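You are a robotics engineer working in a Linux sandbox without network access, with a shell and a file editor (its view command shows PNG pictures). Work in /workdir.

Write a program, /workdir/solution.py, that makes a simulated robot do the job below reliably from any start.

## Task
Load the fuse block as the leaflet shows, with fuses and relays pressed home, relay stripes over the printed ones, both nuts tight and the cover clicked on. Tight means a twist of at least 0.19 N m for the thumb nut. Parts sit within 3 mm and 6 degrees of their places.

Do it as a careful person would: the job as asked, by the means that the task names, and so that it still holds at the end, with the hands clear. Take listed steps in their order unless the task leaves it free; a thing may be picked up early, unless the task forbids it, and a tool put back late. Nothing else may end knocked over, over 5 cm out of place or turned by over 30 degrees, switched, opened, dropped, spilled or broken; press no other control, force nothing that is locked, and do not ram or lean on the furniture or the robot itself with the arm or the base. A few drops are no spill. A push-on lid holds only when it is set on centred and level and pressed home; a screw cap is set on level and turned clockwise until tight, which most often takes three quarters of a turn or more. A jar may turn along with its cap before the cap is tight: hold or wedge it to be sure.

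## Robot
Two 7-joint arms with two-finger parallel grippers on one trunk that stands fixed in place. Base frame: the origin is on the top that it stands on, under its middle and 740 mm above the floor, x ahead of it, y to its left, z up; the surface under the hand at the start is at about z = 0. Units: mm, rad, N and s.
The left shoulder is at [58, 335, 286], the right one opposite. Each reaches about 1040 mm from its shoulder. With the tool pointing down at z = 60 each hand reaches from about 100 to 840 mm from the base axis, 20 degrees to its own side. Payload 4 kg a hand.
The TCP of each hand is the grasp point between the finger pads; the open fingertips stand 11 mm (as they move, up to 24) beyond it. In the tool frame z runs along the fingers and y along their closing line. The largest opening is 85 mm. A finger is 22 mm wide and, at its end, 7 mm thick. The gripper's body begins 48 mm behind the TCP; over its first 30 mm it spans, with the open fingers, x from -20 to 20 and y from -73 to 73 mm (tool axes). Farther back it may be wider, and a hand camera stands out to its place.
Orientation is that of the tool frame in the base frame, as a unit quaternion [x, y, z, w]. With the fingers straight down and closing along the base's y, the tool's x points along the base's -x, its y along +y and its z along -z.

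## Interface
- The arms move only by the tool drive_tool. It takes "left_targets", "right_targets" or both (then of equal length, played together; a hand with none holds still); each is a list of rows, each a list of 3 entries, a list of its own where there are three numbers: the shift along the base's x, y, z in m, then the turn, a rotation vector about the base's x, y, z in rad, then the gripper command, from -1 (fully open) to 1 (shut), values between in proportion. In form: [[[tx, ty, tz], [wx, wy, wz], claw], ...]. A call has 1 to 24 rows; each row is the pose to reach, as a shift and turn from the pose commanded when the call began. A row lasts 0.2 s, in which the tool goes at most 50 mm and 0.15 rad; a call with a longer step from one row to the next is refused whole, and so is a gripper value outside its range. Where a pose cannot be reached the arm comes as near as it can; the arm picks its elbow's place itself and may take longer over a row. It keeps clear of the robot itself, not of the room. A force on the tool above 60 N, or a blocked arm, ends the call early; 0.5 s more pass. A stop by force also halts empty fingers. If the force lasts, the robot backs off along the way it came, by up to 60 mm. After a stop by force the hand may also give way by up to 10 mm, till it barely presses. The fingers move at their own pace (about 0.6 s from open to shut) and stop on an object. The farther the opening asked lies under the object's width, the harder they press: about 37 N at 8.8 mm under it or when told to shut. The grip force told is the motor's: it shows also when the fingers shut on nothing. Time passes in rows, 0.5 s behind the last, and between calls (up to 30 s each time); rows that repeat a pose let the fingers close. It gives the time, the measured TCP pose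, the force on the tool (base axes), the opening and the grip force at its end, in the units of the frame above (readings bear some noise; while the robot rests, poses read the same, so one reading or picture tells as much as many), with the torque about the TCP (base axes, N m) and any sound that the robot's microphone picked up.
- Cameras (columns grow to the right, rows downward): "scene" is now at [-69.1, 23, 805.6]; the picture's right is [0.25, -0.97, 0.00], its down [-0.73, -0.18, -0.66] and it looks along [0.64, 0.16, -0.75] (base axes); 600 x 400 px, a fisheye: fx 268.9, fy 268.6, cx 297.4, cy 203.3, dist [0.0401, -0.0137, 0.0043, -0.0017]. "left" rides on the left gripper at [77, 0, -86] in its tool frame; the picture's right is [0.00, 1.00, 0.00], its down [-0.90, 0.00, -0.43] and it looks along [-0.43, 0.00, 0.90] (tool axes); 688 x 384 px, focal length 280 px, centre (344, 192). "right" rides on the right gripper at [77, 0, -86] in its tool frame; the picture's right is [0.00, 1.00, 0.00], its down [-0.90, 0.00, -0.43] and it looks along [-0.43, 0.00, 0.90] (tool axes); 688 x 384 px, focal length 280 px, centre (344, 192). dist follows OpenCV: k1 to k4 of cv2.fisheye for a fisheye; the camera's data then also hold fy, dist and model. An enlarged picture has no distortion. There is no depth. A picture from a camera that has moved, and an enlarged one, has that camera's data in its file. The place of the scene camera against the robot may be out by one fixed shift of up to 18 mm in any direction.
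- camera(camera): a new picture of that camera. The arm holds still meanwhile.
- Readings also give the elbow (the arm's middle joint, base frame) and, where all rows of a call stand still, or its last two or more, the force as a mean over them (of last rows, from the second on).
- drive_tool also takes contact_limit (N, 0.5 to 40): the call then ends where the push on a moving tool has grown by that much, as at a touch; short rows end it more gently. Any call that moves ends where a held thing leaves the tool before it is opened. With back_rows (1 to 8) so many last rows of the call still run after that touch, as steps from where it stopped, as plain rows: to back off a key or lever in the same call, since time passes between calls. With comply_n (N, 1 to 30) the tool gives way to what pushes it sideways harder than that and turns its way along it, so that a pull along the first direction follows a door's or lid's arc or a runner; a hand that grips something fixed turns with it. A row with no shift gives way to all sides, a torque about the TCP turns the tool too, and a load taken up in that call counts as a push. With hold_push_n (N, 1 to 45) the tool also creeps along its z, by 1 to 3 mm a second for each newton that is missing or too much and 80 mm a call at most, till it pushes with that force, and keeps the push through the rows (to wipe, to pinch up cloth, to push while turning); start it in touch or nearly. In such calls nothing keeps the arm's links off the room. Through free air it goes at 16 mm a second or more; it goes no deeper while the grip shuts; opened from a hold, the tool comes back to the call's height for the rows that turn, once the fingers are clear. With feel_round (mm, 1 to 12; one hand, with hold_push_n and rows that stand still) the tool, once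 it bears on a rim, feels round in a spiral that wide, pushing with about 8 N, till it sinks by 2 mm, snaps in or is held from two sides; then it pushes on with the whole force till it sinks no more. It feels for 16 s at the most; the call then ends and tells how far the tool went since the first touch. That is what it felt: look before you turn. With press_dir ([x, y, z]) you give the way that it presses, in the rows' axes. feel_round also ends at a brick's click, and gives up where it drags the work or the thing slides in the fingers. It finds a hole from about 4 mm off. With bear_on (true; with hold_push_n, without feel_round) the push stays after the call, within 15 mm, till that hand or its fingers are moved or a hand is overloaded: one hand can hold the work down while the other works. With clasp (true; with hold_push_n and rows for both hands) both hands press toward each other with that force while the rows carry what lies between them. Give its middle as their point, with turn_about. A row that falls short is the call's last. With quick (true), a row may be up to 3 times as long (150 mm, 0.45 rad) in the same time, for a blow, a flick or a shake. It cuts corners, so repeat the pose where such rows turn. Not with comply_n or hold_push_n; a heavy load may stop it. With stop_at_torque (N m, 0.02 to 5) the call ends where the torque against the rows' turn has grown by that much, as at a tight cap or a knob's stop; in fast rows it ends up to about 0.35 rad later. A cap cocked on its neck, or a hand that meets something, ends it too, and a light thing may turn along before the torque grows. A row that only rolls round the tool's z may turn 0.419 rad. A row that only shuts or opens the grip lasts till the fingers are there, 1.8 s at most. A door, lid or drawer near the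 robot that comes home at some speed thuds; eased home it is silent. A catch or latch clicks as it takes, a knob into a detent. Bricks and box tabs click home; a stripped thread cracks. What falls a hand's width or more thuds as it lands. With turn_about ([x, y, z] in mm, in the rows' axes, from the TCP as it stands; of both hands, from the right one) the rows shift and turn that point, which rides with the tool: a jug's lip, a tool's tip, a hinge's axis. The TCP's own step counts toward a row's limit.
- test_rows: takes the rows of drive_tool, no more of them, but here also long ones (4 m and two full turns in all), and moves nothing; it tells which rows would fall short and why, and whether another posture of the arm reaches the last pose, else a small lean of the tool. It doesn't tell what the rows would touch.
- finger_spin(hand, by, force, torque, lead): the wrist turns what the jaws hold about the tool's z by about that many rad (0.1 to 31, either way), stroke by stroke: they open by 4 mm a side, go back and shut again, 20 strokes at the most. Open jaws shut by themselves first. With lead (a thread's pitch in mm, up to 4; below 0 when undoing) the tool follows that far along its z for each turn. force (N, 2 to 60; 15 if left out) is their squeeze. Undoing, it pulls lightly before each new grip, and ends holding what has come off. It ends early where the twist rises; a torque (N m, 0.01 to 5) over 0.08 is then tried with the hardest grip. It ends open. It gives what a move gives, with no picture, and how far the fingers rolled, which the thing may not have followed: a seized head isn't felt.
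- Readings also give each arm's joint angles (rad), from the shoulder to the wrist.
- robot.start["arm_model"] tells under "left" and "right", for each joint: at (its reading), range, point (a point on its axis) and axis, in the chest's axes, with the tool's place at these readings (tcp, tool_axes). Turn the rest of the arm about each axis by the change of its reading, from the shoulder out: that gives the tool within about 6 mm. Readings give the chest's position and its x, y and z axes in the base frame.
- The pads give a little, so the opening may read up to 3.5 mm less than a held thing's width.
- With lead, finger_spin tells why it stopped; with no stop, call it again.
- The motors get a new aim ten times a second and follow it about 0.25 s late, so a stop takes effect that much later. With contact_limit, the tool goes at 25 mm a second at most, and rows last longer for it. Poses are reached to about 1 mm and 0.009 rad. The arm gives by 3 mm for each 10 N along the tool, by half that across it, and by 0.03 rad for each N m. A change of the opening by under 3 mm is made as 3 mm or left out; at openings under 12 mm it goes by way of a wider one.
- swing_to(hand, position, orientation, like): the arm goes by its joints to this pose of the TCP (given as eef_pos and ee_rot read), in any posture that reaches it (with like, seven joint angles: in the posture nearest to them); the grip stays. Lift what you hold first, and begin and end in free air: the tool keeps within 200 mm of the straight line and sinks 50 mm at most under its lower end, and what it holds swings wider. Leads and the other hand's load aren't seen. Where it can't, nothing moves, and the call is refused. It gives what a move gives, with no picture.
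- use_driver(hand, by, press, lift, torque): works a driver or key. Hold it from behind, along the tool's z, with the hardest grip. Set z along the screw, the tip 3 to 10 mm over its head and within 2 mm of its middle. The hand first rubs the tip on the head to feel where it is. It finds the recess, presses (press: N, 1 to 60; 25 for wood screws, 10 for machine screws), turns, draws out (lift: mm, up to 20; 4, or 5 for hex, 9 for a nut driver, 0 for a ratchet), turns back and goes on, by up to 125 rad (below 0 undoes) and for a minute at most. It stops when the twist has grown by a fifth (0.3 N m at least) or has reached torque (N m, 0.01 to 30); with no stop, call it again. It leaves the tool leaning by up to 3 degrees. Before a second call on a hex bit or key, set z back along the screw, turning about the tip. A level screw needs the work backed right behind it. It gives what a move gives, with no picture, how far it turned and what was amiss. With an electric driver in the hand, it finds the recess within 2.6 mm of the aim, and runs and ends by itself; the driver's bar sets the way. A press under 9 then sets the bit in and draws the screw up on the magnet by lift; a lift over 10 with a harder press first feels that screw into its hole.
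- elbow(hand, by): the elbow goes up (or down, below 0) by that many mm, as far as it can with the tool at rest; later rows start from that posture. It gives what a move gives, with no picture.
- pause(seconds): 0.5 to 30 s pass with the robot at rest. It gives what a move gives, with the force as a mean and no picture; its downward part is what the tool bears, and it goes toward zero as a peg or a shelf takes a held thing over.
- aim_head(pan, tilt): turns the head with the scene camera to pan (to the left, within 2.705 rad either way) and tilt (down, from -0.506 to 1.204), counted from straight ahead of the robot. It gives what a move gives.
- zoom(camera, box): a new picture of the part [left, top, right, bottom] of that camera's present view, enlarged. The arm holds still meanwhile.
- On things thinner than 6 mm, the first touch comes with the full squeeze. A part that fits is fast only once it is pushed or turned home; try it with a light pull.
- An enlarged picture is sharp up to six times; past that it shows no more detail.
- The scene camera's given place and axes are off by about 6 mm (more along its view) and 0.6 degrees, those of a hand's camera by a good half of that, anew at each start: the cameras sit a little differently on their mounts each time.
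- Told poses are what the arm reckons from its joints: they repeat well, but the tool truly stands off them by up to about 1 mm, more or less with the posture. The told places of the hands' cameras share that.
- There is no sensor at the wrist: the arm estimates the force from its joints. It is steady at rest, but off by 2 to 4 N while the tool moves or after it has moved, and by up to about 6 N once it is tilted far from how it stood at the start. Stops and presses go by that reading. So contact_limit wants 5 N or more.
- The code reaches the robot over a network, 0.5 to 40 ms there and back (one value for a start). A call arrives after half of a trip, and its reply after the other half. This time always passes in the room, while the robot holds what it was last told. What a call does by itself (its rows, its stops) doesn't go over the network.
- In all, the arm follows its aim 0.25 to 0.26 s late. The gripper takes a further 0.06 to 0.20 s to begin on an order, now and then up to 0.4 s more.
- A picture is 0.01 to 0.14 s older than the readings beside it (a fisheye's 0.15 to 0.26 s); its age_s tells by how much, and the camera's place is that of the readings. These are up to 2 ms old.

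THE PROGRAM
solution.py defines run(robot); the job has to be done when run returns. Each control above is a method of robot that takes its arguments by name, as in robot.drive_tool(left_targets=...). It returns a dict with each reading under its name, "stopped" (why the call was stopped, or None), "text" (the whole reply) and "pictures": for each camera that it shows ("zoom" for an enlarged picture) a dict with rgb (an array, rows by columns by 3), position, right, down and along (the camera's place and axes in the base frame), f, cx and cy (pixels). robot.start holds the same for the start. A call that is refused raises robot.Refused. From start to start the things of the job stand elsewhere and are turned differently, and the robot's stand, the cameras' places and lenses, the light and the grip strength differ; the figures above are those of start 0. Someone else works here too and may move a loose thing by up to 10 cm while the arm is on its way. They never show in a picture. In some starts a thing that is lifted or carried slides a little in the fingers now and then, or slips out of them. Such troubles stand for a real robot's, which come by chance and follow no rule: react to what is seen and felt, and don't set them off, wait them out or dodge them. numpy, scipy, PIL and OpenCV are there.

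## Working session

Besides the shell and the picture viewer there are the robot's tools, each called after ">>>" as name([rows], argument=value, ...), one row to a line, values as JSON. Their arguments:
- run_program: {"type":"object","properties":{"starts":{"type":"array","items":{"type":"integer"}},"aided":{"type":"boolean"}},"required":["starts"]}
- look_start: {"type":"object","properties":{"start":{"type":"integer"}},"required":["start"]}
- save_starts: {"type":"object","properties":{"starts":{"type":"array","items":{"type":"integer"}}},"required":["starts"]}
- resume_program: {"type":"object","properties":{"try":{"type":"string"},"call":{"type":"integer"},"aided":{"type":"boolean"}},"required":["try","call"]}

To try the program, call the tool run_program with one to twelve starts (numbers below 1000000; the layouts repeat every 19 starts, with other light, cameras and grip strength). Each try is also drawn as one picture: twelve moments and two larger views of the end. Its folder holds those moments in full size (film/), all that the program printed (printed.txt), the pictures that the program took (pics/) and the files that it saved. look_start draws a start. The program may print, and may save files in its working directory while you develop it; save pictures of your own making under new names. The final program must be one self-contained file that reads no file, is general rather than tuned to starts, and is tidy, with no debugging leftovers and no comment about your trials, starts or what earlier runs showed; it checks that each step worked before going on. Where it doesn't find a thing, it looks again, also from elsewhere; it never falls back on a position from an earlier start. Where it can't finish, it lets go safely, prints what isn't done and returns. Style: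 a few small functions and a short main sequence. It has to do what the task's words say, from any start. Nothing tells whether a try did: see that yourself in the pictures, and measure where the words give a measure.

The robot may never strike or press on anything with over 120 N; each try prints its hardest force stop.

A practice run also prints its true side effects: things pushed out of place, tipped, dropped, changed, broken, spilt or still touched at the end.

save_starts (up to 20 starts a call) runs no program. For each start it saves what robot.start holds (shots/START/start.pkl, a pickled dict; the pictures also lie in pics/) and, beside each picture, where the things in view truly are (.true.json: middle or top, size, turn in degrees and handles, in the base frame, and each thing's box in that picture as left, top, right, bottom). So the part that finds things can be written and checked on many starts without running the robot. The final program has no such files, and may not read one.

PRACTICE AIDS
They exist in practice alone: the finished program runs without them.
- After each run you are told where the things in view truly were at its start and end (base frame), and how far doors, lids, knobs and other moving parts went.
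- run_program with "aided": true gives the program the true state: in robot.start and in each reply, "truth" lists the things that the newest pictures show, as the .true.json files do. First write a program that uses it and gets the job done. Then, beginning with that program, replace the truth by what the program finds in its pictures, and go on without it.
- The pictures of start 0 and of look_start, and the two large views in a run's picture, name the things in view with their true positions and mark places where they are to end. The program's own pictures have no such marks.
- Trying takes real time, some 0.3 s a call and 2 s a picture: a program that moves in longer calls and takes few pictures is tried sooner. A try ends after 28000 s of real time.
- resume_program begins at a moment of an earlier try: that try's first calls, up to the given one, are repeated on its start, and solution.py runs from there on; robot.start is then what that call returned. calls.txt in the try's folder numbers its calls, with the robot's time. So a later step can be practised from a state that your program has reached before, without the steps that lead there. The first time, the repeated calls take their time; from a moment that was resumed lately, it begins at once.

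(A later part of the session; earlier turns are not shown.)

```bash
cd /workdir; cat src/30_camera.py src/40_fit.py src/42_search.py
```

```text
# ---------------------------------------------------------------- pictures

TABLE = np.array([103, 125, 104], np.float32)
HUES = {"red": (3, 9, 0.3), "orange": (27, 8.5, 0.56), "brass": (52, 19, 0.38), "yellow": (55, 12, 0.4),
        "green": (130, 20, 0.31), "blue": (217, 18, 0.25), "purple": (273, 20, 0.22),
        "table": (122, 38, 0.075), "metal": (42, 22, 0.1), "ivory": (55, 33, 0.07)}    # hue, spread, least saturation


def ramp(value, zero, one):
    return np.clip((value - zero) / (one - zero), 0, 1)


def likeness(colour, rgb):
    """How well balanced pixels match a named colour, from 0 to 1."""
    hue, saturation, value = np.moveaxis(cv2.cvtColor(rgb, cv2.COLOR_RGB2HSV), -1, 0)
    if colour in HUES:
        middle, spread, least = HUES[colour]
        match = np.exp(-(((hue - middle + 180) % 360 - 180) / spread) ** 4)
        match *= ramp(saturation, 0.7 * least, 1.3 * least)
        if colour in ("table", "metal", "ivory"):
            match *= ramp(saturation, 0.42, 0.32)
        if colour == "brass":
            return np.maximum(match, 0.8 * ramp(value, 215, 235) * ramp(saturation, 0.45, 0.35))
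        return np.maximum(match, likeness("white", rgb)) if colour in ("metal", "ivory") else match
    if colour in ("light", "dark"):
        return np.log(value + 10) * (1.5 if colour == "light" else -1.5)
    if colour in ("clear", "bare"):
        green = 2 - (rgb[..., 0] + rgb[..., 2]) / (rgb[..., 1] + 1)
        veiled = ramp(green, 0.32, 0.26) * ramp(value, 70, 100)
        shade = ramp(value, 90, 70) * ramp(np.abs(hue - 105), 42, 32) * ramp(np.abs(saturation - 0.27), 0.16, 0.1)
        table = likeness("table", rgb) * ramp(value, 40, 60)
        return table * veiled if colour == "clear" else np.maximum(table * (1 - veiled), shade)
    plain = ramp(saturation, 0.28, 0.18) * (1 - likeness("table", rgb))
    if colour == "black":
        return np.maximum(plain * ramp(value, 135, 75), ramp(value, 90, 65) * ramp(saturation, 0.45, 0.3))
    return plain * (ramp(value, 110, 190) if colour == "white" else ramp(value, 30, 60))


def white_balance(rgb):
    """Gains that bring the green bench top, the commonest colour, to a set tint."""
    pixels = cv2.blur(rgb, (3, 3)).reshape(-1, 3)[::5] + 1.0
    tints, tint = np.log(pixels[:, ::2] / pixels[:, 1:2]), np.array([-0.18, -0.19])
    for reach in (0.16, 0.1, 0.06, 0.06):
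        near = length(tints - tint) < reach
        tint = np.median(tints[near], 0)
    return TABLE / np.median(pixels[near], 0)


class View:
    """One pinhole picture with its camera's pose."""

    def __init__(self, picture, gains=np.ones(3), correction=np.eye(4)):
        self.told = frame(picture["position"], picture["along"], np.array(picture["right"]))
        self.pose = self.told @ correction
        self.f, self.centre = picture["f"], np.array([picture["cx"], picture["cy"]]) - 0.5
        self.rgb = cv2.GaussianBlur((picture["rgb"] * gains).astype(np.float32), (0, 0), 0.8)
        self.size = np.array(self.rgb.shape[1::-1])

    @property
    def eye(self):
        return self.pose[:3, 3]

    def local(self, points):
        return (np.asarray(points, float) - self.eye) @ self.pose[:3, :3]

    def project(self, points):
        q = self.local(points)
        return q[..., :2] / np.maximum(q[..., 2:], 1.0) * self.f + self.centre

    def inside(self, pixels, margin=0):
        return ((pixels >= margin) & (pixels <= self.size - 1 - margin)).all(-1)


class Grid:
    """A map of the table: rows run along y, columns along x."""

    def __init__(self, low, high, cell):
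        self.low, self.cell = np.array(low[:2], float), cell
        self.shape = tuple(np.round((np.array(high[:2]) - self.low) / cell).astype(int)[::-1])

    def points(self, z):
        rows, columns = np.indices(self.shape)
        return np.dstack([self.low[0] + columns * self.cell, self.low[1] + rows * self.cell,
                          np.full(self.shape, float(z))])

    def point(self, pixel, z=0.0):
        return np.append(self.low + np.asarray(pixel) * self.cell, z)

    def pixels(self, points):
        return (np.asarray(points)[..., :2] - self.low) / self.cell

    def read(self, image, points):
        cells = np.clip(np.round(self.pixels(points)).astype(int), 0, np.array(self.shape[::-1]) - 1)
        return image[cells[..., 1], cells[..., 0]]


def sample(image, pixels):
    return cv2.remap(image, pixels.astype(np.float32), None, cv2.INTER_LINEAR,
                     borderMode=cv2.BORDER_REPLICATE)


# ---------------------------------------------------------------- fitting outlines

def outline(solid, pose, view):
    """The corners of a solid that make its silhouette, in order."""
    corners = place(pose, solid.corners)
    return corners[cv2.convexHull(view.project(corners).astype(np.float32), returnPoints=False)[:, 0]]


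def edge_points(solids, pose, view, screens, step):
    """Visible points on the silhouettes: where they are, their outward normals, their solids.

    An edge in front of a solid of its own colour does not show.
    """
    points, ahead, owners = [], [], []
    for index, solid in enumerate(solids):
        if not solid.shows(pose, view.eye):
            continue
        ring = outline(solid, pose, view)
        sides = np.roll(ring, -1, 0) - ring
        counts = np.where(length(sides) > 0.6, np.ceil(length(sides) / step), 0).astype(int)
        which = np.repeat(np.arange(len(ring)), counts)
        share = (np.arange(len(which)) - (np.cumsum(counts) - counts)[which] + 1) / (counts[which] + 1)
        points.append(ring[which] + share[:, None] * sides[which])
        ahead.append(points[-1] + 0.1 * unit(sides[which]))
        owners.append(np.full(len(which), index))
    points, ahead, owners = (np.concatenate(each) for each in (points, ahead, owners))
    seen = view.inside(view.project(points), 6)
    for solid, where in screens:
        seen &= ~solid.hides(place(inverse(where), view.eye), place(inverse(where), points), 0.8)
    eye, local = place(inverse(pose), view.eye), place(inverse(pose), points)
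    for solid in solids:
        if solid.opaque:
            blends = np.array([each.colour == solid.colour and each is not solid for each in solids])[owners]
            seen &= ~solid.hides(eye, local + (local - eye) * blends[:, None], -0.2)
    along = unit(view.project(ahead) - view.project(points))
    return points[seen], (along[:, ::-1] * (1, -1))[seen], owners[seen]


def edge_offsets(view, pixels, normals, colours, reach):
    """How far out along each normal the best edge lies, and whether there is one."""
    steps = np.arange(-round(reach) - 2, round(reach) + 2.1, 0.5)
    profiles = sample(view.rgb, pixels[:, None] + normals[:, None] * steps[:, None])
    contrast = length(profiles[:, 2:] - profiles[:, :-2]) / (length(profiles[:, 1:-1]) + 60)
    score = contrast[:, 3:-3] * np.exp(-0.5 * (steps[4:-4] / reach) ** 2)
    for colour in set(colours) - {None}:
        rows = colours == colour
        match = likeness(colour, profiles[rows])
        score[rows] *= np.clip(0.2 + 2 * (match[:, :-8] - match[:, 8:]), 0.02, 1)
    rows, best = np.arange(len(pixels)), score.argmax(1) + 3
    before, peak, after = (contrast[rows, best + k] for k in (-2, 0, 2))
    fine = np.clip(0.5 * (before - after) / np.minimum(before - 2 * peak + after, -1e-6), -1, 1)
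    return steps[best + 1] + fine, score.max(1) > 0.008


def fit(solids, guess, views, spread, axes=None, screens=(), step=2.0):
    """Moves the solids till their outlines lie on the pictures' edges.

    spread is how far off the guess may be: three lengths along and three angles (degrees) round
    the axes. Screens are solids, with poses, that hide it. Gives the pose and the share of the
    outline that was found. A seventh unknown is the halo, in pixels, round the first solid.
    """
    axes = shift(*guess[:3, 3]) if axes is None else axes
    spread, change, pose = np.append(np.array(spread) * (1, 1, 1, DEG, DEG, DEG), 1.0), np.zeros(7), guess
    colours = np.array([solid.colour for solid in solids], object)
    for share in (2, 1.5, 1, 0.6, 0.3, 0, 0):
        rows, misses, count = [np.zeros((0, 7))], [np.zeros(0)], 1
        for view in views:
            points, normals, owners = edge_points(solids, pose, view, screens, step)
            if not len(points):
                continue
            q = view.local(points)
            reach = 2.5 + share * spread[:3].max() * view.f / q[:, 2].mean()
            offsets, found = edge_offsets(view, view.project(points), normals, colours[owners], reach)
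            slope = np.column_stack([normals, -(normals * q[:, :2]).sum(1) / q[:, 2]]) * view.f / q[:, 2:]
            slope = slope @ view.pose[:3, :3].T @ axes[:3, :3]
            lever = place(inverse(axes), points)
            rows.append(np.column_stack([slope, np.cross(lever, slope), owners == 0])[found] / (0.2 * reach))
            misses.append((offsets - change[6] * (owners == 0))[found] / (0.2 * reach))
            count += len(points)
        rows, misses = np.concatenate(rows), np.concatenate(misses)
        change += robust_step(rows, misses, change, spread)
        pose = axes @ shift(*change[:3]) @ turn(change[3:6]) @ inverse(axes) @ guess
    fit.halo = change[6]  #dev
    return pose, (np.abs(misses) < 2.5).sum() / count


def robust_step(rows, misses, change, spread):
    """Least squares that gives little weight to stray edges and keeps near the guess."""
    step = np.zeros_like(change)
    for tolerance in (4, 2, 1, 1, 1):
        weights = 0.2 / (1 + ((misses - rows @ step) / tolerance) ** 2) ** 2
        step = np.linalg.solve(rows.T * weights @ rows + np.diag(spread ** -2.0),
                               rows.T * weights @ misses - change / spread ** 2)
    return step


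def calibrate(sightings):
    """The camera's error on its mount, from views of the block and its pose as fitted in each."""
    corners = place(shift(z=20), BLOCK[0].corners * (0.7, 0.7, 0))
    seen = [(view.told, view.local(place(pose, corners))) for view, pose in sightings]
    first = sightings[0][1]

    def unpack(values):
        return shift(*values[:3]) @ turn(values[3:6] / 200), shift(*values[6:8]) @ turn(Z * values[8])

    def misses(values):
        error, block = unpack(values)
        apart = [place(told @ error, points) - place(block, corners) for told, points in seen]
        return np.append(apart, values[:6] / 10)

    start = np.append(np.zeros(6), [*first[:2, 3], bearing(first[:, 0])])
    return unpack(least_squares(misses, start, loss="soft_l1").x)


# ---------------------------------------------------------------- searching top views

Match = namedtuple("Match", "score share pose")


class TopView:
    """Pictures from one eye, laid out on a map of a level."""

    def __init__(self, views, grid, z):
        self.grid, self.z, self.eye = grid, z, views[0].eye
        self.rgb, self.seen = np.zeros(grid.shape + (3,), np.float32), np.zeros(grid.shape, bool)
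        for view in views:
            pixels = view.project(grid.points(z))
            new = view.inside(pixels) & ~self.seen
            self.rgb[new], self.seen = sample(view.rgb, pixels)[new], self.seen | new
        bare = np.dstack([likeness("bare", self.rgb) + 1e-3] * 3)
        self.rgb *= TABLE * self.blur(bare + 0.004, 70) / self.blur(bare * self.rgb + 0.004 * TABLE, 70)
        self.layers = {}

    def blur(self, image, width):
        return cv2.blur(image.astype(np.float32), (int(width / self.grid.cell) | 1,) * 2)

    def hide(self, cells):
        self.seen, self.layers = self.seen & ~cells, {}

    def layer(self, colour):
        """How much each cell looks like the colour, from -0.5 to 0.5."""
        if colour not in self.layers:
            match = likeness(colour, self.rgb)
            if colour in ("light", "dark"):
                match = np.clip(match - self.blur(match, 9), -0.5, 0.5) + 0.5
            self.layers[colour] = ((match - 0.5) * self.seen).astype(np.float32)
        return self.layers[colour]

    def shadow(self, solid, pose):
        """The polygon of cells that a solid covers."""
        rays = place(pose, solid.corners) - self.eye
        cells = self.grid.pixels(self.eye + rays * (self.z - self.eye[2]) / rays[:, 2:])
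        return cv2.convexHull(cells.astype(np.float32))[:, 0]

    def behind(self, spheres):
        """The cells that balls hide."""
        rays, ways = unit(self.grid.points(self.z) - self.eye), spheres[:, :3] - self.eye
        rims = np.sqrt(np.maximum(length(ways) ** 2 - spheres[:, 3] ** 2, 0))
        return (np.float32(rays) @ np.float32(ways.T) > np.float32(rims)).any(-1)

    def stencils(self, solids, pose):
        """Masks of the cells that each colour would cover, and the cell of their corner."""
        solids = [s for s in solids if s.colour and s.shows(pose, self.eye)]
        solids.sort(key=lambda s: (s.flat, -length(place(pose, s.corners.mean(0)) - self.eye)))
        shadows = [self.shadow(solid, pose) for solid in solids]
        low, high = np.floor(np.vstack(shadows).min(0)) - 4, np.ceil(np.vstack(shadows).max(0)) + 5
        labels = np.zeros((high - low).astype(int)[::-1], np.uint8)
        colours = ["table"] + sorted({solid.colour for solid in solids})
        for solid, shadow in zip(solids, shadows):
            paint(labels, shadow - low, colours.index(solid.colour))
        masks = {colour: (labels == i).astype(np.float32) for i, colour in enumerate(colours)}
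        masks["table"] *= 0.3 * cv2.dilate(1 - masks["table"], np.ones((7, 7)))
        return masks, low

    def search(self, solids, poses, reach):
        """Slides each pose to where the colours match best. Gives the matches, best first."""
        found, cells = [], int(reach / self.grid.cell)
        for pose in poses:
            masks, low = self.stencils(solids, pose)
            size = np.array(masks["table"].shape[::-1]) + 2 * cells
            scores = sum(cv2.matchTemplate(window(self.layer(colour), low - cells, size), mask, cv2.TM_CCORR)
                         for colour, mask in masks.items())
            _, best, _, where = cv2.minMaxLoc(scores)
            share = 2 * best / sum(mask.sum() for mask in masks.values())
            found.append(Match(best * self.grid.cell ** 2, share,
                               shift(*(np.array(where) - cells) * self.grid.cell) @ pose))
        return sorted(found, key=lambda match: -match.score)


def paint(image, polygon, value):
    cv2.fillConvexPoly(image, np.round(polygon * 16).astype(np.int32), value, shift=4)


def window(image, corner, size):
    move = np.array([[1, 0, -corner[0]], [0, 1, -corner[1]]], float)
    return cv2.warpAffine(image, move, tuple(size.tolist()), flags=cv2.INTER_NEAREST)


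def square(point, half, cell=1.0):
    return Grid(point - half, point + half, cell)


def resting(solids, up, point, degrees):
    """The pose with this axis up, lying on the point's level, the body's middle over the point."""
    pose = spin(degrees) @ inverse(frame(np.zeros(3), up, np.roll(up, 1)))
    lowest = min(place(pose, solid.corners)[:, 2].min() for solid in solids)
    return shift(*point - place(pose, solids[0].corners.mean(0)) * (1, 1, 0) - lowest * Z) @ pose
```

```bash
cd /workdir; cat src/50_arm.py
```

```text
# ---------------------------------------------------------------- arms

CAMERA = frame((77, 0, -86), (-0.43, 0, 0.903), Y)    # in the tool frame
PICTURE, FOCAL = np.array([688.0, 384.0]), 280.0
WRIST = 310.0                                         # from the wrist joint to the TCP
ARM_GAP = 24.0                                        # what the robot keeps free round an arm
CRUISE = 105.0                                        # a height above all that stands on the table
HAND_BODY = np.array([(0, 0, -72, 30), (0, 0, -105, 42), (0, 0, -150, 44), (0, 0, -200, 46), (0, 0, -255, 48),
                      (83, 0, -98, 23), (-43, 0, -108, 26), (60, 25, -162, 27), (60, -25, -162, 27)], float)


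def fingertip(opening):
    """How far the fingertips stand beyond the TCP."""
    return np.sqrt(57.15 ** 2 - (opening / 2 - 4.9) ** 2) - 32.6


def finger_solids(opening):
    """The two fingers, in the tool frame."""
    half, tip = opening / 2, fingertip(opening)
    levels = [(11, 7, 0), (11, 15, 12), (13, 22, 40), (19, 40, 70)]
    return [Solid(None, [(i * x, side * (half + y), tip - back) for x, outer, back in part
                         for i in (-1, 1) for y in (1.5, outer)])
            for side in (-1, 1) for part in (levels[:3], levels[2:])]


def hand_balls(opening):
    """Balls (x, y, z, radius) that fill the hand, in the tool frame."""
    half, tip = opening / 2, fingertip(opening)
    links = [(0, side * y, z, r) for side in (1, -1) for y, z, r in (
        (half + 3, tip - 8, 5), (half + 8, tip - 42, 14), (half * 0.7 + 26, tip - 56, 14),
        (half * 0.3 + 46, -62, 15))]
    return np.vstack([links, HAND_BODY])


def balls(points, radius):
    return np.column_stack([points, np.full(len(points), float(radius))])


def moved(pose, spheres):
    return np.column_stack([place(pose, spheres[:, :3]), spheres[:, 3]])


def separation(some, others):
    return (cdist(some[:, :3], others[:, :3]) - some[:, 3:] - others[:, 3]).min()


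def lowest(spheres):
    return (spheres[:, 2] - spheres[:, 3]).min()


MAST_FOOT = np.array([(0, 0, 20, 52), (0, 0, 65, 42), (50, 0, 103, 31), (10, 0, 100, 34), (-40, 0, 100, 34)])
MAST = np.vstack([MAST_FOOT, balls(np.linspace((0, 0, 120), (-90, 0, 720), 20), 25), (-80, 0, 790, 100)])


class Kinematics:
    """Forward and inverse kinematics of one arm, from the robot's own arm model."""

    def __init__(self, start, name):
        model = start["arm_model"][name]
        chest = frame(start["chest position"], start["chest axes"][2], np.array(start["chest axes"][0]))
        self.zero, self.range = np.array(model["at"]), np.array(model["range"])
        self.points = place(chest, model["point"])
        self.axes = unit(np.array(model["axis"]) @ chest[:3, :3].T)
        self.tool = chest @ frame(model["tcp"], model["tool_axes"][2], np.array(model["tool_axes"][0]))
        self.foot = self.points[0] * (1, 1, 0)
        self.shoulder = self.foot + Z * self.points[1, 2]

    def forward(self, joints):
        """The tool's pose, and each joint's point and axis."""
        chain, points, axes = np.eye(4), [], []
        for point, axis, angle in zip(self.points, self.axes, joints - self.zero):
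            points.append(chain[:3, :3] @ point + chain[:3, 3])
            axes.append(chain[:3, :3] @ axis)
            link = turn(axis * angle)
            link[:3, 3] = point - link[:3, :3] @ point
            chain = chain @ link
        return chain @ self.tool, np.array(points), np.array(axes)

    def solve(self, pose):
        """Joint angles for a tool pose with the elbow up, or None."""
        out = pose[:3, 3] - WRIST * pose[:3, 2] - self.shoulder
        if not 250 < length(out) < 722:
            return None
        joints, free = np.array([self.axes[0, 2] * bearing(out), 0.5, 0, 1.7, 0, 1, 0]), [0, 1, 3, 4, 5, 6]
        for _ in range(30):
            tool, points, axes = self.forward(joints)
            error = np.append((pose[:3, 3] - tool[:3, 3]) / 300, rotation_between(tool, pose))
            if np.abs(error).max() < 5e-4:
                return self.within_range(joints)
            jacobian = np.vstack([np.cross(axes, tool[:3, 3] - points).T / 300, axes.T])[:, free]
            step = jacobian.T @ np.linalg.solve(jacobian @ jacobian.T + 1e-3 * np.eye(6), error)
            joints[free] += step * min(1, 0.6 / np.abs(step).max())
        return None

    def within_range(self, joints):
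        if joints[5] < 0:
            joints = joints * (1, 1, 1, 1, 1, -1, 1) + (0, 0, 0, 0, np.pi, 0, np.pi)
        joints = (joints + np.pi) % (2 * np.pi) - np.pi
        fits = (joints > self.range[:, 0] + 0.04).all() and (joints < self.range[:, 1] - 0.04).all()
        return joints if fits and joints[3] > 0 and joints[5] > 0.15 else None

    def body(self, joints, hand):
        """Balls that fill the column, the limbs and the hand."""
        tool, points, _ = self.forward(joints)
        column = balls(np.linspace(self.foot, self.shoulder, 9), 48)
        limbs = balls(np.vstack(np.linspace(points[[1, 3]], points[[3, 5]], 8)), 55)
        return column, limbs, moved(tool, hand)


class Hand:
    """Drives one hand along lines and takes its pictures."""

    def __init__(self, robot, name, readings):
        self.robot, self.name, self.readings = robot, name, readings
        self.aim, self.width, self.correction, self.clicks = self.pose, 85.0, np.eye(4), 0
        self.gains = white_balance(robot.start["pictures"][name]["rgb"])

    def reading(self, key):
        return np.array(self.readings[f"{self.name}_{key}"], float)

    @property
    def pose(self):
        return shift(*self.reading("eef_pos")) @ turn(Rotation.from_quat(self.reading("ee_rot")).as_rotvec())

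    @property
    def opening(self):
        return float(self.reading("opening"))

    def fingers(self):
        return [(solid, self.pose) for solid in finger_solids(self.opening)]

    def call(self, control, **arguments):
        try:
            reply = getattr(self.robot, control)(**arguments)
        except self.robot.Refused as refusal:
            raise Refusal(str(refusal)) from refusal
        self.readings.update(reply)
        self.clicks += any("heard" in line and ("snap" in line or "click" in line)
                           for line in reply["text"].splitlines())
        note_call(self, control, reply)  #dev
        return reply

    def play(self, poses, **options):
        """Runs through the poses, a row each. Gives the reply of the last call."""
        claw = float(np.clip(1 - self.width / 42.5, -1, 1))
        for first in range(0, len(poses), 24):
            part = poses[first:first + 24]
            rows = [[((pose - self.aim)[:3, 3] / 1000).round(5).tolist(),
                     rotation_between(self.aim, pose).tolist(), claw] for pose in part]
            reply = self.call("drive_tool", **{self.name + "_targets": rows}, **options)
            distance, angle = gap(part[-1], self.pose)
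            if reply["stopped"] or distance > 35 or angle > 0.08:
                self.aim = self.pose
                if reply["stopped"] and not options:
                    raise Trouble(reply["stopped"])
                break
            unloaded = length(self.reading("ft_force")) < 6 and gap(self.aim, part[-1])[0] > 12
            self.aim = blend(part[-1], self.pose, 0.3 if unloaded else 0)
        return reply

    def line(self, target, step=30.0, swing=0.12, rest=0, **options):
        """A straight move, in rows of at most step mm and swing rad."""
        distance, angle = gap(self.aim, target)
        count = int(max(distance / step, angle / swing)) + 1
        poses = [blend(self.aim, target, (i + 1) / count) for i in range(count)]
        return self.play(poses + [target] * rest, **options)

    def go(self, pose):
        """A straight move that has to arrive."""
        self.line(pose)
        if gap(self.pose, pose)[0] > 6:
            raise Trouble("the arm fell short")

    def swing(self, pose, joints):
        reply = self.call("swing_to", hand=self.name, position=pose[:3, 3].tolist(), like=joints.tolist(),
                          orientation=Rotation.from_matrix(pose[:3, :3]).as_quat().tolist())
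        self.aim = self.pose if reply["stopped"] or gap(pose, self.pose)[0] > 3 else pose
        if reply["stopped"]:
            raise Trouble(reply["stopped"])

    def push(self, force, rows=2, **options):
        """Pushes along the fingers for so many rows."""
        self.play([self.aim] * rows, hold_push_n=force, **options)
        self.aim = self.pose

    def grip(self, width):
        """Sets the fingers and gives the opening that they come to."""
        self.width = min(width, 85.0)
        self.play([self.aim] * 3)
        return self.opening

    def look(self, point, span):
        """An enlarged picture about the point, some span mm high."""
        q = place(inverse(self.pose @ CAMERA), point)
        half = PICTURE / 2 / np.clip(PICTURE[1] * q[2] / FOCAL / span, 1.0, 6.0)
        middle = np.clip(PICTURE / 2 + FOCAL * q[:2] / q[2], half, PICTURE - half)
        reply = self.call("zoom", camera=self.name, box=np.append(middle - half, middle + half).tolist())
        return View(reply["pictures"]["zoom"], self.gains, self.correction)


class Arm(Hand):
    """A hand that also finds clear ways over the bench."""

    def __init__(self, robot, name, readings):
        super().__init__(robot, name, readings)
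        self.kinematics, self.side = Kinematics(robot.start, name), 1 if name == "left" else -1
        self.other, self.room, self.load = None, [], np.zeros((0, 4))
        self.parking = frame((300, self.side * 560, 320), -Z, heading(-0.5 * self.side))
        self.parked = self.kinematics.solve(self.parking)

    @property
    def joints(self):
        return self.reading("joint angles")

    @property
    def shape(self):
        return np.vstack([hand_balls(self.opening), self.load])

    def clearance(self, joints, shape, rival):
        """The least gap to the room, to its own column and to the other arm in the rival posture."""
        column, limbs, hand = self.kinematics.body(joints, shape)
        *its_arm, its_hand = self.other.kinematics.body(rival, hand_balls(self.other.opening))
        own = np.vstack([limbs, hand])
        return min(separation(own, MAST), separation(hand, column) - 14, separation(hand, its_hand),
                   separation(own, np.vstack(its_arm)) - ARM_GAP, separation(limbs, its_hand) - ARM_GAP,
                   *(solid.distance(own) for solid in self.room))

    def posture(self, pose, shape, rival=None):
        """Joint angles for the pose, or None if it is out of reach or in the way of something."""
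        joints = self.kinematics.solve(pose)
        rival = self.other.parked if rival is None else rival
        return joints if joints is not None and self.clearance(joints, shape, rival) > 4 else None

    def reaches(self, pose, shape):
        """Whether it can come down to the pose from above, with only the fingers near the table."""
        return lowest(moved(pose, HAND_BODY)) > 35 and all(
            self.posture(each, shape) is not None for each in (pose, raised(pose, shape)))

    def route(self, goal):
        """Joint angles that lead from here to the goal's, high over the table and clear of all."""
        shape, ends, rival = self.shape, np.array([self.joints, goal]), self.other.joints
        least = min(20, *(self.clearance(joints, shape, rival) - 2 for joints in ends))
        floor = min(CRUISE, *(lowest(self.kinematics.body(joints, shape)[2]) for joints in ends)) - 15

        def clear(joints):
            return (lowest(self.kinematics.body(joints, shape)[2]) > floor
                    and self.clearance(joints, shape, rival) > least)

        for between in detours(ends):
            if all(self.kinematics.within_range(joints) is not None and clear(joints) for joints in between):
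                stops = [ends[0], *between, goal]
                if all(clear(joints) for joints in joint_path(stops, 0.05)):
                    return joint_path(stops, np.array([1, 1, 1.5, 1, 1.5, 1.5, 7]))
        raise Trouble("no clear way")

    def travel(self, pose):
        """Goes to the pose: straight up, on by the joints, and straight down."""
        goal = self.kinematics.solve(raised(pose, self.shape))
        if goal is None:
            raise Trouble("out of reach")
        if lowest(moved(self.pose, self.shape)) < CRUISE - 8:
            self.line(raised(self.aim, self.shape), step=20)
        for joints in self.route(goal):
            try:
                self.swing(self.kinematics.forward(joints)[0], joints)
            except Refusal:
                note("swing refused")  #dev
                for between in joint_path([self.joints, joints], 0.2):
                    self.line(self.kinematics.forward(between)[0])
        self.go(pose)

    def park(self):
        if gap(self.pose, self.parking)[0] > 10:
            self.travel(self.parking)

    def viewpoint(self, target, distance, slants, side=None):
        """A pose from which the camera sees the target: near to this posture, or from that side."""
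        for slant in slants:
            options = []
            for azimuth in np.arange(0, 360, 30) * DEG:
                back = heading(azimuth) * np.sin(slant * DEG) + Z * np.cos(slant * DEG)
                pose = frame(target + distance * back, -back, np.cross(heading(azimuth), Z)) @ inverse(CAMERA)
                joints = self.posture(pose, self.shape + (0, 0, 0, 10))
                if joints is not None:
                    cost = length(joints - self.joints) if side is None else -np.cos(azimuth - side)
                    options.append((cost, azimuth, pose))
            if options:
                return min(options)[2]
        return None


def raised(pose, shape, height=CRUISE):
    """The pose, lifted till all of the hand is at that height at least."""
    return shift(z=max(0.0, height - lowest(moved(pose, shape)))) @ pose


def detours(ends):
    """Postures to go by between two ends: none, then higher ones, then ever farther ones at random."""
    yield []
    chance = np.random.default_rng(0)
    for size in np.linspace(0.15, 0.8, 200):
        up = size * np.array([0, -1, 0, 0, 0, 1, 0])
        aside = chance.normal(size=7) * (1, 0.5, 0, 1, 0, 0.5, 0) * (size - 0.15) * 2
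        near = ends + up + aside
        yield from (near[:1], near[1:], near)


def joint_path(stops, step):
    """Postures along the stops, without the first, at most a step apart."""
    return np.vstack([np.linspace(a, b, int(np.abs((b - a) / step).max()) + 2)[1:]
                      for a, b in zip(stops, stops[1:])])
```

```bash
cd /workdir; cat src/60_bench.py src/70_plan.py
```

```text
# ---------------------------------------------------------------- the bench

BENCH_MAP = Grid((-60, -620), (720, 620), 1.5)
LEAFLET = np.array([178, 0, 254])                     # from a leaflet's foot to its top
PERCHES = (9, 22, 45)                                 # levels of a part stuck in a rack, lying on one, or on others
Sighting = namedtuple("Sighting", "pose top level sure")


class Bench:
    """The robot, and what it knows of the bench."""

    def __init__(self, robot):
        readings = dict(robot.start)
        self.robot, self.arms = robot, [Arm(robot, name, readings) for name in ("left", "right")]
        self.arms[0].other, self.arms[1].other = self.arms[::-1]
        self.gains, self.offset = white_balance(robot.start["pictures"]["scene"]["rgb"]), np.zeros(3)
        self.seated, self.placed, self.blocked, self.lost, self.room = [], {}, [], [], []
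        self.block = self.off_limits = self.top = self.space = self.answers = None
        robot.aim_head(pan=0, tilt=1.1)
        picture = robot.camera(camera="scene")["pictures"]["scene"]
        self.boxes = [fisheye_box(picture, list(product((-20, 300, 660), sides, [0])))
                      for sides in ((-30, 600), (-600, 30))]

    def parts(self, but=None):
        """The solids of the parts on the block, in its frame."""
        return [solid for step in self.placed if step is not but for solid in step.showing]

    def loaded(self, but=None):
        return screens_of(self.parts(but), self.block)

    def lookalikes(self, kind):
        return [(solid, pose) for solid, pose in self.loaded() if solid.colour == kind.colour]

    def park(self):
        for arm in self.arms:
            with suppress(Trouble):
                arm.park()
        for arm in self.arms:
            arm.park()

    def survey(self):
        """Maps the table with the head camera. Gives the block as that camera sees it."""
        self.park()
        pictures = [self.robot.zoom(camera="scene", box=each)["pictures"]["zoom"] for each in self.boxes]
        views = [View({**each, "position": each["position"] + self.offset}, self.gains) for each in pictures]
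        self.find_furniture(views)
        seen = self.find_block(views)
        self.block = levelled(seen)
        self.top = self.top_view(views, BENCH_MAP, self.loaded())
        bare = (self.top.blur(self.top.layer("bare"), 7) > 0.1).astype(np.uint8)
        self.space, self.answers = cv2.distanceTransform(bare, cv2.DIST_L2, 3) * BENCH_MAP.cell, {}
        note_survey(self, views)  #dev
        return seen

    def find_block(self, views):
        solids = BLOCK + self.parts()
        if self.block is not None:
            pose, quality = self.search_block(solids, views, self.block, 110, range(-12, 13, 4))
            note("find", quality)  #dev
            if quality > 0.45:
                return pose
        pose, quality = self.search_block(solids, views, shift(320), 420, range(0, 360, 5))
        if quality < 0.35:
            raise Trouble("the block is not in sight")
        return pose

    def search_block(self, solids, views, guess, reach, angles, screens=()):
        """The block's pose and the quality of its fit."""
        top = self.top_view(views, square(guess[:3, 3], reach + 140, 2.0), screens, level=20)
        best = top.search(solids, [guess @ spin(angle) for angle in angles], reach)[0].pose
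        return fit_block(solids, views, best, screens, np.zeros(3), 8)

    def find_furniture(self, views):
        """Finds the green table, the wall behind it, and the white leaflets that lean back to the wall."""
        self.off_limits, self.room = np.zeros(BENCH_MAP.shape, bool), []
        top, x = self.top_view(views, BENCH_MAP), BENCH_MAP.points(0)[..., 0]
        green = opened(top.blur(top.layer("table"), 5) > 0.1, (13, 13))
        edges = (green * x).max(1, keepdims=True)
        wall = np.percentile(edges, 90) - 6
        white = (top.layer("white") > 0.2) & (x > np.maximum(edges, wall - 280))
        leaflets = opened(np.maximum.accumulate(white, 1) & (x < wall), (41, 21))
        table = np.zeros(BENCH_MAP.shape, np.uint8)
        paint(table, cv2.convexHull(np.argwhere(green)[:, ::-1].astype(np.float32))[:, 0], 1)
        table[[0, -1]] = table[:, 0] = 0
        self.off_limits, self.room = (table == 0) | (x > wall - 40), [box(None, 200, 4000, -800, 2000, wall + 100)]
        for contour in cv2.findContours(leaflets.astype(np.uint8), cv2.RETR_EXTERNAL, cv2.CHAIN_APPROX_SIMPLE)[0]:
            base = [BENCH_MAP.point(cell) + side * Y for cell in cv2.convexHull(contour)[:, 0] for side in (-12, 12)]
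            self.room.append(Solid(None, [foot + up * LEAFLET for foot in base for up in (0, 1)]))
        for arm in self.arms:
            arm.room = self.room

    def top_view(self, views, grid, screens=(), level=6):
        """A top view in which the robot, the furniture and the screens are blanked out."""
        top, points = TopView(views, grid, level), grid.points(level)
        blank = BENCH_MAP.read(self.off_limits, points).astype(np.uint8)
        for solid, pose in screens:
            paint(blank, top.shadow(solid, pose), 1)
        for solid in self.room[1:]:
            blank |= solid.hides(top.eye, points.reshape(-1, 3), 3).reshape(grid.shape)
        columns, limbs, _ = zip(*(arm.kinematics.body(arm.joints, arm.shape) for arm in self.arms))
        top.hide((blank > 0) | top.behind(np.vstack([MAST_FOOT, *columns, np.vstack(limbs) + (0, 0, 0, 14)])))
        return top

    def calibrate(self):
        """Finds each camera's error on its mount, from the block."""
        seen = self.survey()
        blocks = []
        for arm in self.arms:
            middle, sightings = place(self.block, (0, 0, 20)), []
            for angle, slant in ((-115, 25), (0, 25), (115, 25), (60, 5), (-60, 5), (180, 15)):
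                side = bearing(middle - arm.kinematics.foot) + angle * DEG
                spot = arm.viewpoint(middle, 250, (slant, 40), side)
                if spot is not None and len(sightings) < 4:
                    arm.travel(spot)
                    view = arm.look(middle, 190)
                    pose, quality = self.search_block(BLOCK, [view], self.block, 45, (-3, 0, 3), arm.fingers())
                    note("calibration view", arm.name, quality)  #dev
                    sightings += [(view, pose)] * int(quality > 0.6)
            if len(sightings) < 3:
                raise Trouble("the hand cameras could not be calibrated")
            arm.correction, block = calibrate(sightings)
            blocks.append(block[:3, 3])
            arm.park()
        self.offset += np.mean(blocks, 0) - seen[:3, 3]
        self.block[:3, 3] = np.mean(blocks, 0)
        note("calibrated", blocks, self.offset)  #dev


def fisheye_box(picture, points):
    """The part of the head camera's picture that holds these points."""
    q = View(picture).local(points)
    pixels = unit(q[:, :2]) * np.arctan2(length(q[:, :2]), q[:, 2])[:, None] * picture["f"]
    return (np.append(pixels.min(0), pixels.max(0)) + (picture["cx"], picture["cy"]) * 2).tolist()


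def opened(mask, size):
    """The mask without its parts that are smaller than so many rows and columns."""
    return cv2.morphologyEx(mask.astype(np.uint8), cv2.MORPH_OPEN, np.ones(size)) > 0


def levelled(pose):
    return shift(*pose[:2, 3]) @ turn(Z * bearing(pose[:, 0]))


def fit_block(solids, views, guess, screens, about, depth=3):
    axes = shift(*place(guess, about))
    pose, _ = fit(solids, guess, views, (3, 3, depth, 0.5, 0.5, 1.5), axes, screens, step=4)
    return fit(solids, pose, views, (1, 1, depth / 3, 0.3, 0.3, 0.4), axes, screens, step=4)


# ---------------------------------------------------------------- finding loose parts

def lying(kind, point, fineness):
    """The poses in which a part may lie at the point, turned by so many mm at its rim."""
    angles = np.arange(0, 360, 2 * fineness / kind.size / DEG)
    return [resting(kind.solids, up, point, angle) for up in kind.rests for angle in angles]


def spots(kind, top):
    """Where the top view may show a part of this kind, likeliest first."""
    colour, clear = top.layer(kind.colour) + 0.5 * top.seen, 0.5 + top.blur(top.layer("table") > 0, 60)
    response = (top.blur(colour, kind.size / 5 + 6) - top.blur(colour, 3 * kind.size)) * clear
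    found = []
    for _ in range(16):
        _, peak, _, cell = cv2.minMaxLoc(response)
        if peak < 0.22:
            break
        cv2.circle(response, cell, int(0.8 * kind.size / top.grid.cell), 0, -1)
        match = top.search(kind.solids, lying(kind, top.grid.point(cell), 9), 0.35 * kind.size)[0]
        point = place(match.pose, kind.middle) * (1, 1, 0)
        if (match.share > 0.1 or peak > 0.5) and all(length(point - other) > 15 for _, other in found):
            found.append((match.score * clear[cell[::-1]], point))
    found.sort(key=lambda each: -each[0])
    note("spots", *["%d@%d,%d" % (m[0], *m[1][:2]) for m in found[:8]])  #dev
    return [point for _, point in found[:7]]


def look_at(bench, point, distance, span, slant=5):
    """Brings the best placed hand camera over the point. Gives the arm and its view."""
    for arm in sorted(bench.arms, key=lambda arm: abs(length(point - arm.kinematics.foot) - 380)):
        spot = arm.viewpoint(point, distance, (slant, 20, 35, 5, -20))
        if spot is not None:
            with suppress(Trouble):
                arm.other.park()
                arm.width = 85
                arm.travel(spot)
                return arm, arm.look(point, span)
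    return None, None


def recognise(kind, view, top, point):
    """The part's best match on the point's level, and the quality of its fit."""
    spread = (1.5, 1.5, 3, 2, 2, 200 / kind.size) if point[2] else (1.5, 1.5, 0.3, 0.5, 0.5, 200 / kind.size)
    matches, fits = top.search(kind.solids, lying(kind, point, 3.5), 15 + kind.size / 4), []
    for up in kind.rests:
        for match in [each for each in matches if upward(each.pose) @ up > 0][:2]:
            if match.score >= min(0.75 * matches[0].score, matches[0].score):
                pose, quality = fit(kind.solids, match.pose, [view], spread)
                fits.append((top.search(kind.solids, [pose], 0)[0], quality))
    return max(fits, key=lambda each: each[0].score * each[1])


def examine(bench, kind, point, slant):
    """Looks closely for a part near the point, on the table or up on something. Gives the sighting, or None."""
    arm, view = look_at(bench, point, 210 + kind.size / 2, 100 + kind.size, slant)
    if arm is None:
        return None
    top = bench.top_view([view], square(point, 70 + kind.size / 2), arm.fingers() + bench.lookalikes(kind))
    match, quality = recognise(kind, view, top, point)
    level, middle = 0, place(match.pose, kind.middle)
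    if top.grid.read(top.blur(top.layer("table") > 0, 1.8 * kind.size), middle) < 0.35:
        for height in PERCHES:
            other, its = recognise(kind, view, top, middle + (view.eye - middle) * height / view.eye[2]
                                   - middle[2] * (1 - height / view.eye[2]) * Z)
            if its * other.share > quality * match.share:
                match, quality, level = other, its, height
    note_fit("examine", kind, match.pose, view, quality, match.score, match.share, level)  #dev
    sure = quality > (0.78 if kind is NUT else 0.55) and match.share > (0.1 if quality > 0.8 else 0.55)
    if not sure and (quality < 0.5 or match.share < 0.35):
        return None
    if 0 < level < PERCHES[-1]:
        top = bench.top_view([view], top.grid, arm.fingers() + bench.loaded())
    return Sighting(match.pose, top, level, sure)


def searches(bench, kind):
    """Top views to search, each with the slant for close looks.

    First comes the place where a part was lost, then the head's view, then the hands' as they
    sweep. A slanting look escapes glare, and it alone tells which way up a nut lies.
    """
    def sweep(points, half, slant):
        for point in points:
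            arm, view = look_at(bench, point, 330, 1.75 * half, slant)
            if arm is not None:
                yield bench.top_view([view], square(point, half, 1.5), arm.fingers() + bench.lookalikes(kind)), slant

    slant, lost, bench.lost = 25 if kind is NUT else 5, bench.lost, []
    yield from sweep(lost, 120, 25)
    yield from ((bench.top, slant), (bench.top, 30))
    seen = bench.top.blur(bench.top.seen | bench.off_limits, 200)
    points = sorted((np.array([x, y, 0]) for x in (170, 420) for y in (-460, -230, 0, 230, 460)),
                    key=lambda point: BENCH_MAP.read(seen, point))
    yield from sweep(points, 260, slant)
    yield from sweep(points, 260, 35)


def sightings(bench, kind):
    """The loose parts of a kind, as they are found; doubtful ones come last."""
    tried, found, doubtful = [], [], []
    for top, slant in searches(bench, kind):
        for point in spots(kind, top):
            if all(length(point - other) > 15 for other in found + [at for at, how in tried if how == slant]):
                tried.append((point, slant))
                sighting = examine(bench, kind, point, slant)
                if sighting and not sighting.sure:
                    doubtful.append(sighting)
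                elif sighting and all(length(sighting.pose[:2, 3] - other[:2]) > 15 for other in found):
                    found += [point, sighting.pose[:3, 3] * (1, 1, 0)]
                    yield sighting
    yield from doubtful


# ---------------------------------------------------------------- choosing grips

Grip = namedtuple("Grip", "tool width")               # the tool's pose in the part's frame
Plan = namedtuple("Plan", "arm pose grip margin landing sighting")
STROKE = 26.0                                         # degrees either way that keep the fingers off the link
FINGER = 11.0                                         # half the width of a finger


def upward(pose):
    """The part's axis that points up."""
    index = np.abs(pose[2, :3]).argmax()
    return np.eye(3)[index] * np.sign(pose[2, index])


def tumbles(kind, up):
    """How many quarter turns a part needs before a hand, or two, can take it for seating."""
    return max(0, 1 - up[2] - (kind.tips > 10))


def pinch(kind, up, across, flip, lean=0.0, shared=False):
    """A grip from above. A shared one leaves the part's top end to the other hand."""
    along, sine = np.cross(across, up), np.sin(lean * DEG)
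    heights, sides = kind.corners @ up, kind.corners @ across
    level = kind.tips if up[2] > 0 else (kind.solids[0].corners @ up).max() - 14
    level = max(level, heights.min() + 1 + FINGER * abs(sine))
    centre = Z * (kind.tips - FINGER - 4) if shared else kind.middle
    tip = up * level + across * (sides.min() + sides.max()) / 2 + along * (centre @ along - np.clip(16 * sine, -8.5, 8.5))
    z = -up * np.cos(lean * DEG) - along * sine
    return Grip(frame(tip - z * fingertip(np.ptp(sides)), z, flip * along), np.ptp(sides))


def poke(point, lean, azimuth, roll):
    """The pose in which the shut fingertips touch the point, leaning toward the azimuth (degrees)."""
    out = heading(azimuth * DEG)
    tool = frame(point, -out * np.sin(lean * DEG) - Z * np.cos(lean * DEG), out) @ spin(roll)
    tips = place(tool, list(product((-FINGER, FINGER), (-7, 7), [fingertip(0)])))
    return shift(*point - tips[tips[:, 2] < tips[:, 2].min() + 1].mean(0)) @ tool


def laden(kind, grip):
    """Balls that fill the open hand and the part in it."""
    return np.vstack([hand_balls(min(grip.width + 12, 85)), balls(place(inverse(grip.tool), kind.corners), 0)])


def seating(bench, arm, step, grip):
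    """The turn on its seat at which the arm can seat a part in this grip, or None."""
    tools = {angle: bench.block @ step.seat @ spin(angle) @ grip.tool for angle in step.kind.turns if angle % 180 == 0}
    options = [angle for angle, tool in tools.items() if arm.reaches(tool, laden(step.kind, grip))]
    return min(options, key=lambda angle: abs(arm.kinematics.solve(tools[angle])[6]), default=None)


def free_spots(bench, near, radius):
    """Points on the table: first the near ones with so much bare table all round, then tighter ones."""
    points = Grid((80, -500), (560, 520), 30).points(0).reshape(-1, 3)
    lack = np.maximum(radius - BENCH_MAP.read(bench.space, points), 0)
    return points[np.argsort(length(points - near) + 30 * lack)]


def takes(bench, arm, step, giver):
    """The arm's grips for seating a part that it gets from the giver's grip, the better view first."""
    grips = [pinch(step.kind, Z, Y, flip) for flip in (1, -1)]
    grips.sort(key=lambda grip: -grip.tool[:3, 0] @ giver[:3, 2])
    return [grip for grip in grips if seating(bench, arm, step, grip) is not None]


def meeting(bench, arm, step, grip, near):
    """A pose of the part, over bare table if it can be, at which the other hand can take it."""
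    hands = frame(np.zeros(3), grip.tool[:3, 2] - Z, grip.tool[:3, 2] + Z)
    points = free_spots(bench, near, 60)
    for take in takes(bench, arm.other, step, grip.tool):
        for point, angle in product([*points[:60:2], *points[60::5]], (0, 30, -30)):
            pose = frame(point + 130 * Z, -Z, heading((angle - 90 * arm.side) * DEG)) @ inverse(hands)
            joints = arm.posture(pose @ grip.tool, laden(step.kind, grip))
            if joints is not None and all(
                    arm.other.posture(pose @ shift(z=back) @ take.tool, hand_balls(take.width + 14), joints)
                    is not None for back in (0, 50)):
                return pose
    return None


def direct_grips(kind, pose):
    """Grips that lead to the seat without putting the part down, each with the part's pose."""
    up = upward(pose)
    if up[2] > 0:
        return [(pose @ spin(angle), pinch(kind, up, Y, flip))
                for angle in kind.turns if angle < 180 for flip in (1, -1)]
    if tumbles(kind, up) == 0:
        return [(pose, pinch(kind, up, np.cross(Z, up), flip, shared=True)) for flip in (1, -1)]
    return []


def leads_on(bench, arm, step, pose, grip):
    """Whether the arm can take the part so, and it or the other arm can then seat it."""
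    key = arm.name, grip.tool.round(2).tobytes()
    if key not in bench.answers:
        way = seating(bench, arm, step, grip) if upward(pose)[2] > 0 else meeting(bench, arm, step, grip, pose[:3, 3])
        bench.answers[key] = way is not None
    return bench.answers[key] and arm.reaches(pose @ grip.tool, laden(step.kind, grip))


def landing(bench, arm, step, pose, grip):
    """A pose on bare table where the arm can put the part for a better grip, or None."""
    kind, shape, now = step.kind, laden(step.kind, grip), tumbles(step.kind, upward(pose))
    ups = [up for up in (X, Y, Z, -X, -Y, -Z)
           if up @ grip.tool[:3, 2] < -0.68 and tumbles(kind, up) < max(now, 1)]
    for up, point, angle in product(ups, free_spots(bench, pose[:3, 3], 50)[:120:2], range(0, 360, 45)):
        spot = resting(kind.solids, up, point, angle)
        low = np.array([ball[:3] for ball in moved(spot @ grip.tool, shape) if ball[2] - ball[3] < 50])
        if BENCH_MAP.read(bench.space, low).min() > 20 and arm.reaches(spot @ grip.tool, shape) and (
                tumbles(kind, up) or any(leads_on(bench, taker, step, *each)
                                         for taker in bench.arms for each in direct_grips(kind, spot))):
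            return spot
    return None


def crowding(kind, sighting, tool, opening):
    """The area of other things under the open fingers."""
    top = sighting.top
    taken = (~top.seen if sighting.level else top.layer("bare") < 0.01).astype(np.uint8)
    own, fingers = np.zeros_like(taken), np.zeros_like(taken)
    for solid in kind.solids:
        paint(own, top.shadow(solid, sighting.pose), 1)
    for side in (-1, 1):
        corners = place(tool, [(x, side * (opening / 2 + y), fingertip(opening) - back)
                               for x in (-FINGER, FINGER) for y, back in ((0, 0), (8, 0), (14, 12), (18, 22))])
        corners = corners[corners[:, 2] < max(corners[:, 2].min() + 11, 28)]
        paint(fingers, cv2.convexHull(top.grid.pixels(corners).astype(np.float32))[:, 0], 1)
    return (taken & fingers & (1 - cv2.dilate(own, np.ones((5, 5))))).sum() * top.grid.cell ** 2


def untried(bench, tool):
    """Whether the fingers have not failed in this pose before, either way round."""
    apart = [gap(tool @ spin(angle), other) for other in bench.blocked for angle in (0, 180)]
    return all(distance > 8 or angle > 0.2 for distance, angle in apart)


def nearest_arms(bench, sighting):
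    return sorted(bench.arms, key=lambda arm: length(sighting.pose[:3, 3] - arm.kinematics.foot))


def plans(bench, step, sighting, tolerance):
    """Ways to take the part, best first: straight to its seat, or by way of a better place."""
    kind, up, arms = step.kind, upward(sighting.pose), nearest_arms(bench, sighting)

    def roomy(options):
        for (pose, grip), margin in product(options, (6, 3)):
            tool, opening = pose @ grip.tool, grip.width + 2 * margin
            if opening < 85 and untried(bench, tool) and crowding(kind, sighting, tool, opening) <= tolerance:
                yield pose, grip, margin

    for arm, (pose, grip, margin) in product(arms, roomy(direct_grips(kind, sighting.pose))):
        if leads_on(bench, arm, step, pose, grip):
            yield Plan(arm, pose, grip, margin, None, sighting)
    for lean in (0, 15, -15, 30, -30, 45, -45):
        options = [(sighting.pose, pinch(kind, up, across, flip, lean)) for across in (Y, X, Z)
                   if across @ up == 0 and (across[2] == 0 or abs(lean) < 20) for flip in (1, -1)]
        for arm, (pose, grip, margin) in product(arms, roomy(options)):
            if arm.reaches(pose @ grip.tool, laden(kind, grip)):
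                spot = landing(bench, arm, step, pose, grip)
                if spot is not None:
                    yield Plan(arm, pose, grip, margin, spot, sighting)


def drags(bench, kind, sighting):
    """Ways to slide a hemmed-in part out to barer table, under the shut fingertips."""
    pose, shape, patch = sighting.pose, hand_balls(0), square(np.zeros(3), 1, 0.1).points(0)
    crown = np.append(place(pose, kind.middle)[:2], place(pose, kind.solids[0].corners)[:, 2].max())

    def bareness(move, radius):
        points = crown + move + radius * patch[length(patch) < 1]
        return np.any([top.grid.read(top.layer("bare"), points) > 0.01 for top in (sighting.top, bench.top)], 0).mean()

    moves = sorted((60 * heading(angle * DEG) for angle in range(0, 360, 20)), key=lambda move: -(
        bareness(move, 45) + sum(bareness(share * move, 20) for share in (0.4, 0.7, 1))))
    for lean, arm, azimuth, roll in product((0, 20, 35, 45), nearest_arms(bench, sighting),
                                            range(0, 360, 30), (0, 180, 90, 270)):
        tool = poke(crown, lean, azimuth, roll)
        if not sighting.level and untried(bench, tool) and arm.reaches(tool, shape):
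            for move in moves[:4]:
                if arm.reaches(shift(*move) @ tool, shape):
                    yield Plan(arm, pose, Grip(inverse(pose) @ tool, 0), 0, shift(*move) @ pose, sighting)


def choose(bench, step):
    """A plan for fetching the step's part: with the fingers well clear of other things, if it can be."""
    loose = sum(each.kind is step.kind and each not in bench.placed for stage in STAGES for each in stage)
    seen = []
    for sighting in islice(sightings(bench, step.kind), loose):
        seen.append(sighting)
        for plan in plans(bench, step, sighting, 15):
            return plan
        if sighting.level:
            break
    for tolerance, sighting in product((60, None, 150, 400), seen[::-1]):
        for plan in plans(bench, step, sighting, tolerance) if tolerance else drags(bench, step.kind, sighting):
            return plan
    bench.blocked.clear()
    raise Trouble("the part cannot be taken" if seen else "the part is not in sight")


def on_nut(step, flip, angle=0.0, lift=0.0):
    """The tool's pose for turning a nut, in the block's frame. It is set off a little from the link's body."""
    away = np.sign(step.seat[0, 3] - np.mean(STUDS, 0)[0])
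    return step.seat @ spin(angle) @ shift(3 * away, 0, lift - NUT.tips) @ pinch(NUT, Z, Y, flip).tool


def teamwork(bench, step):
    """The arm that is to turn a nut, its flip, and the pose in which the other hand holds the block down."""
    for arm, flip in product(sorted(bench.arms, key=lambda arm: -arm.side * bench.block[1, 0]), (-1, 1)):
        strokes = [arm.posture(bench.block @ on_nut(step, flip, angle, lift), hand_balls(36))
                   for angle, lift in ((-STROKE - 5, 0), (0, 0), (STROKE + 5, 0), (0, 70))]
        if any(joints is None for joints in strokes) or np.ptp(strokes, axis=0).max() > 1.5:
            continue
        for lean, azimuth, roll in product((30, 15), (180, 140, 220), (0, 180, 90, 270)):
            hold = bench.block @ poke(np.array([*SOCKETS[0], 57]), lean, azimuth, roll)
            if all(arm.other.posture(pose, hand_balls(0) + (0, 0, 0, 10), joints) is not None
                   for joints in strokes for pose in (shift(z=-10) @ hold, shift(z=50) @ hold)):
                return arm, flip, hold
    raise Trouble("the nut is out of reach")
```

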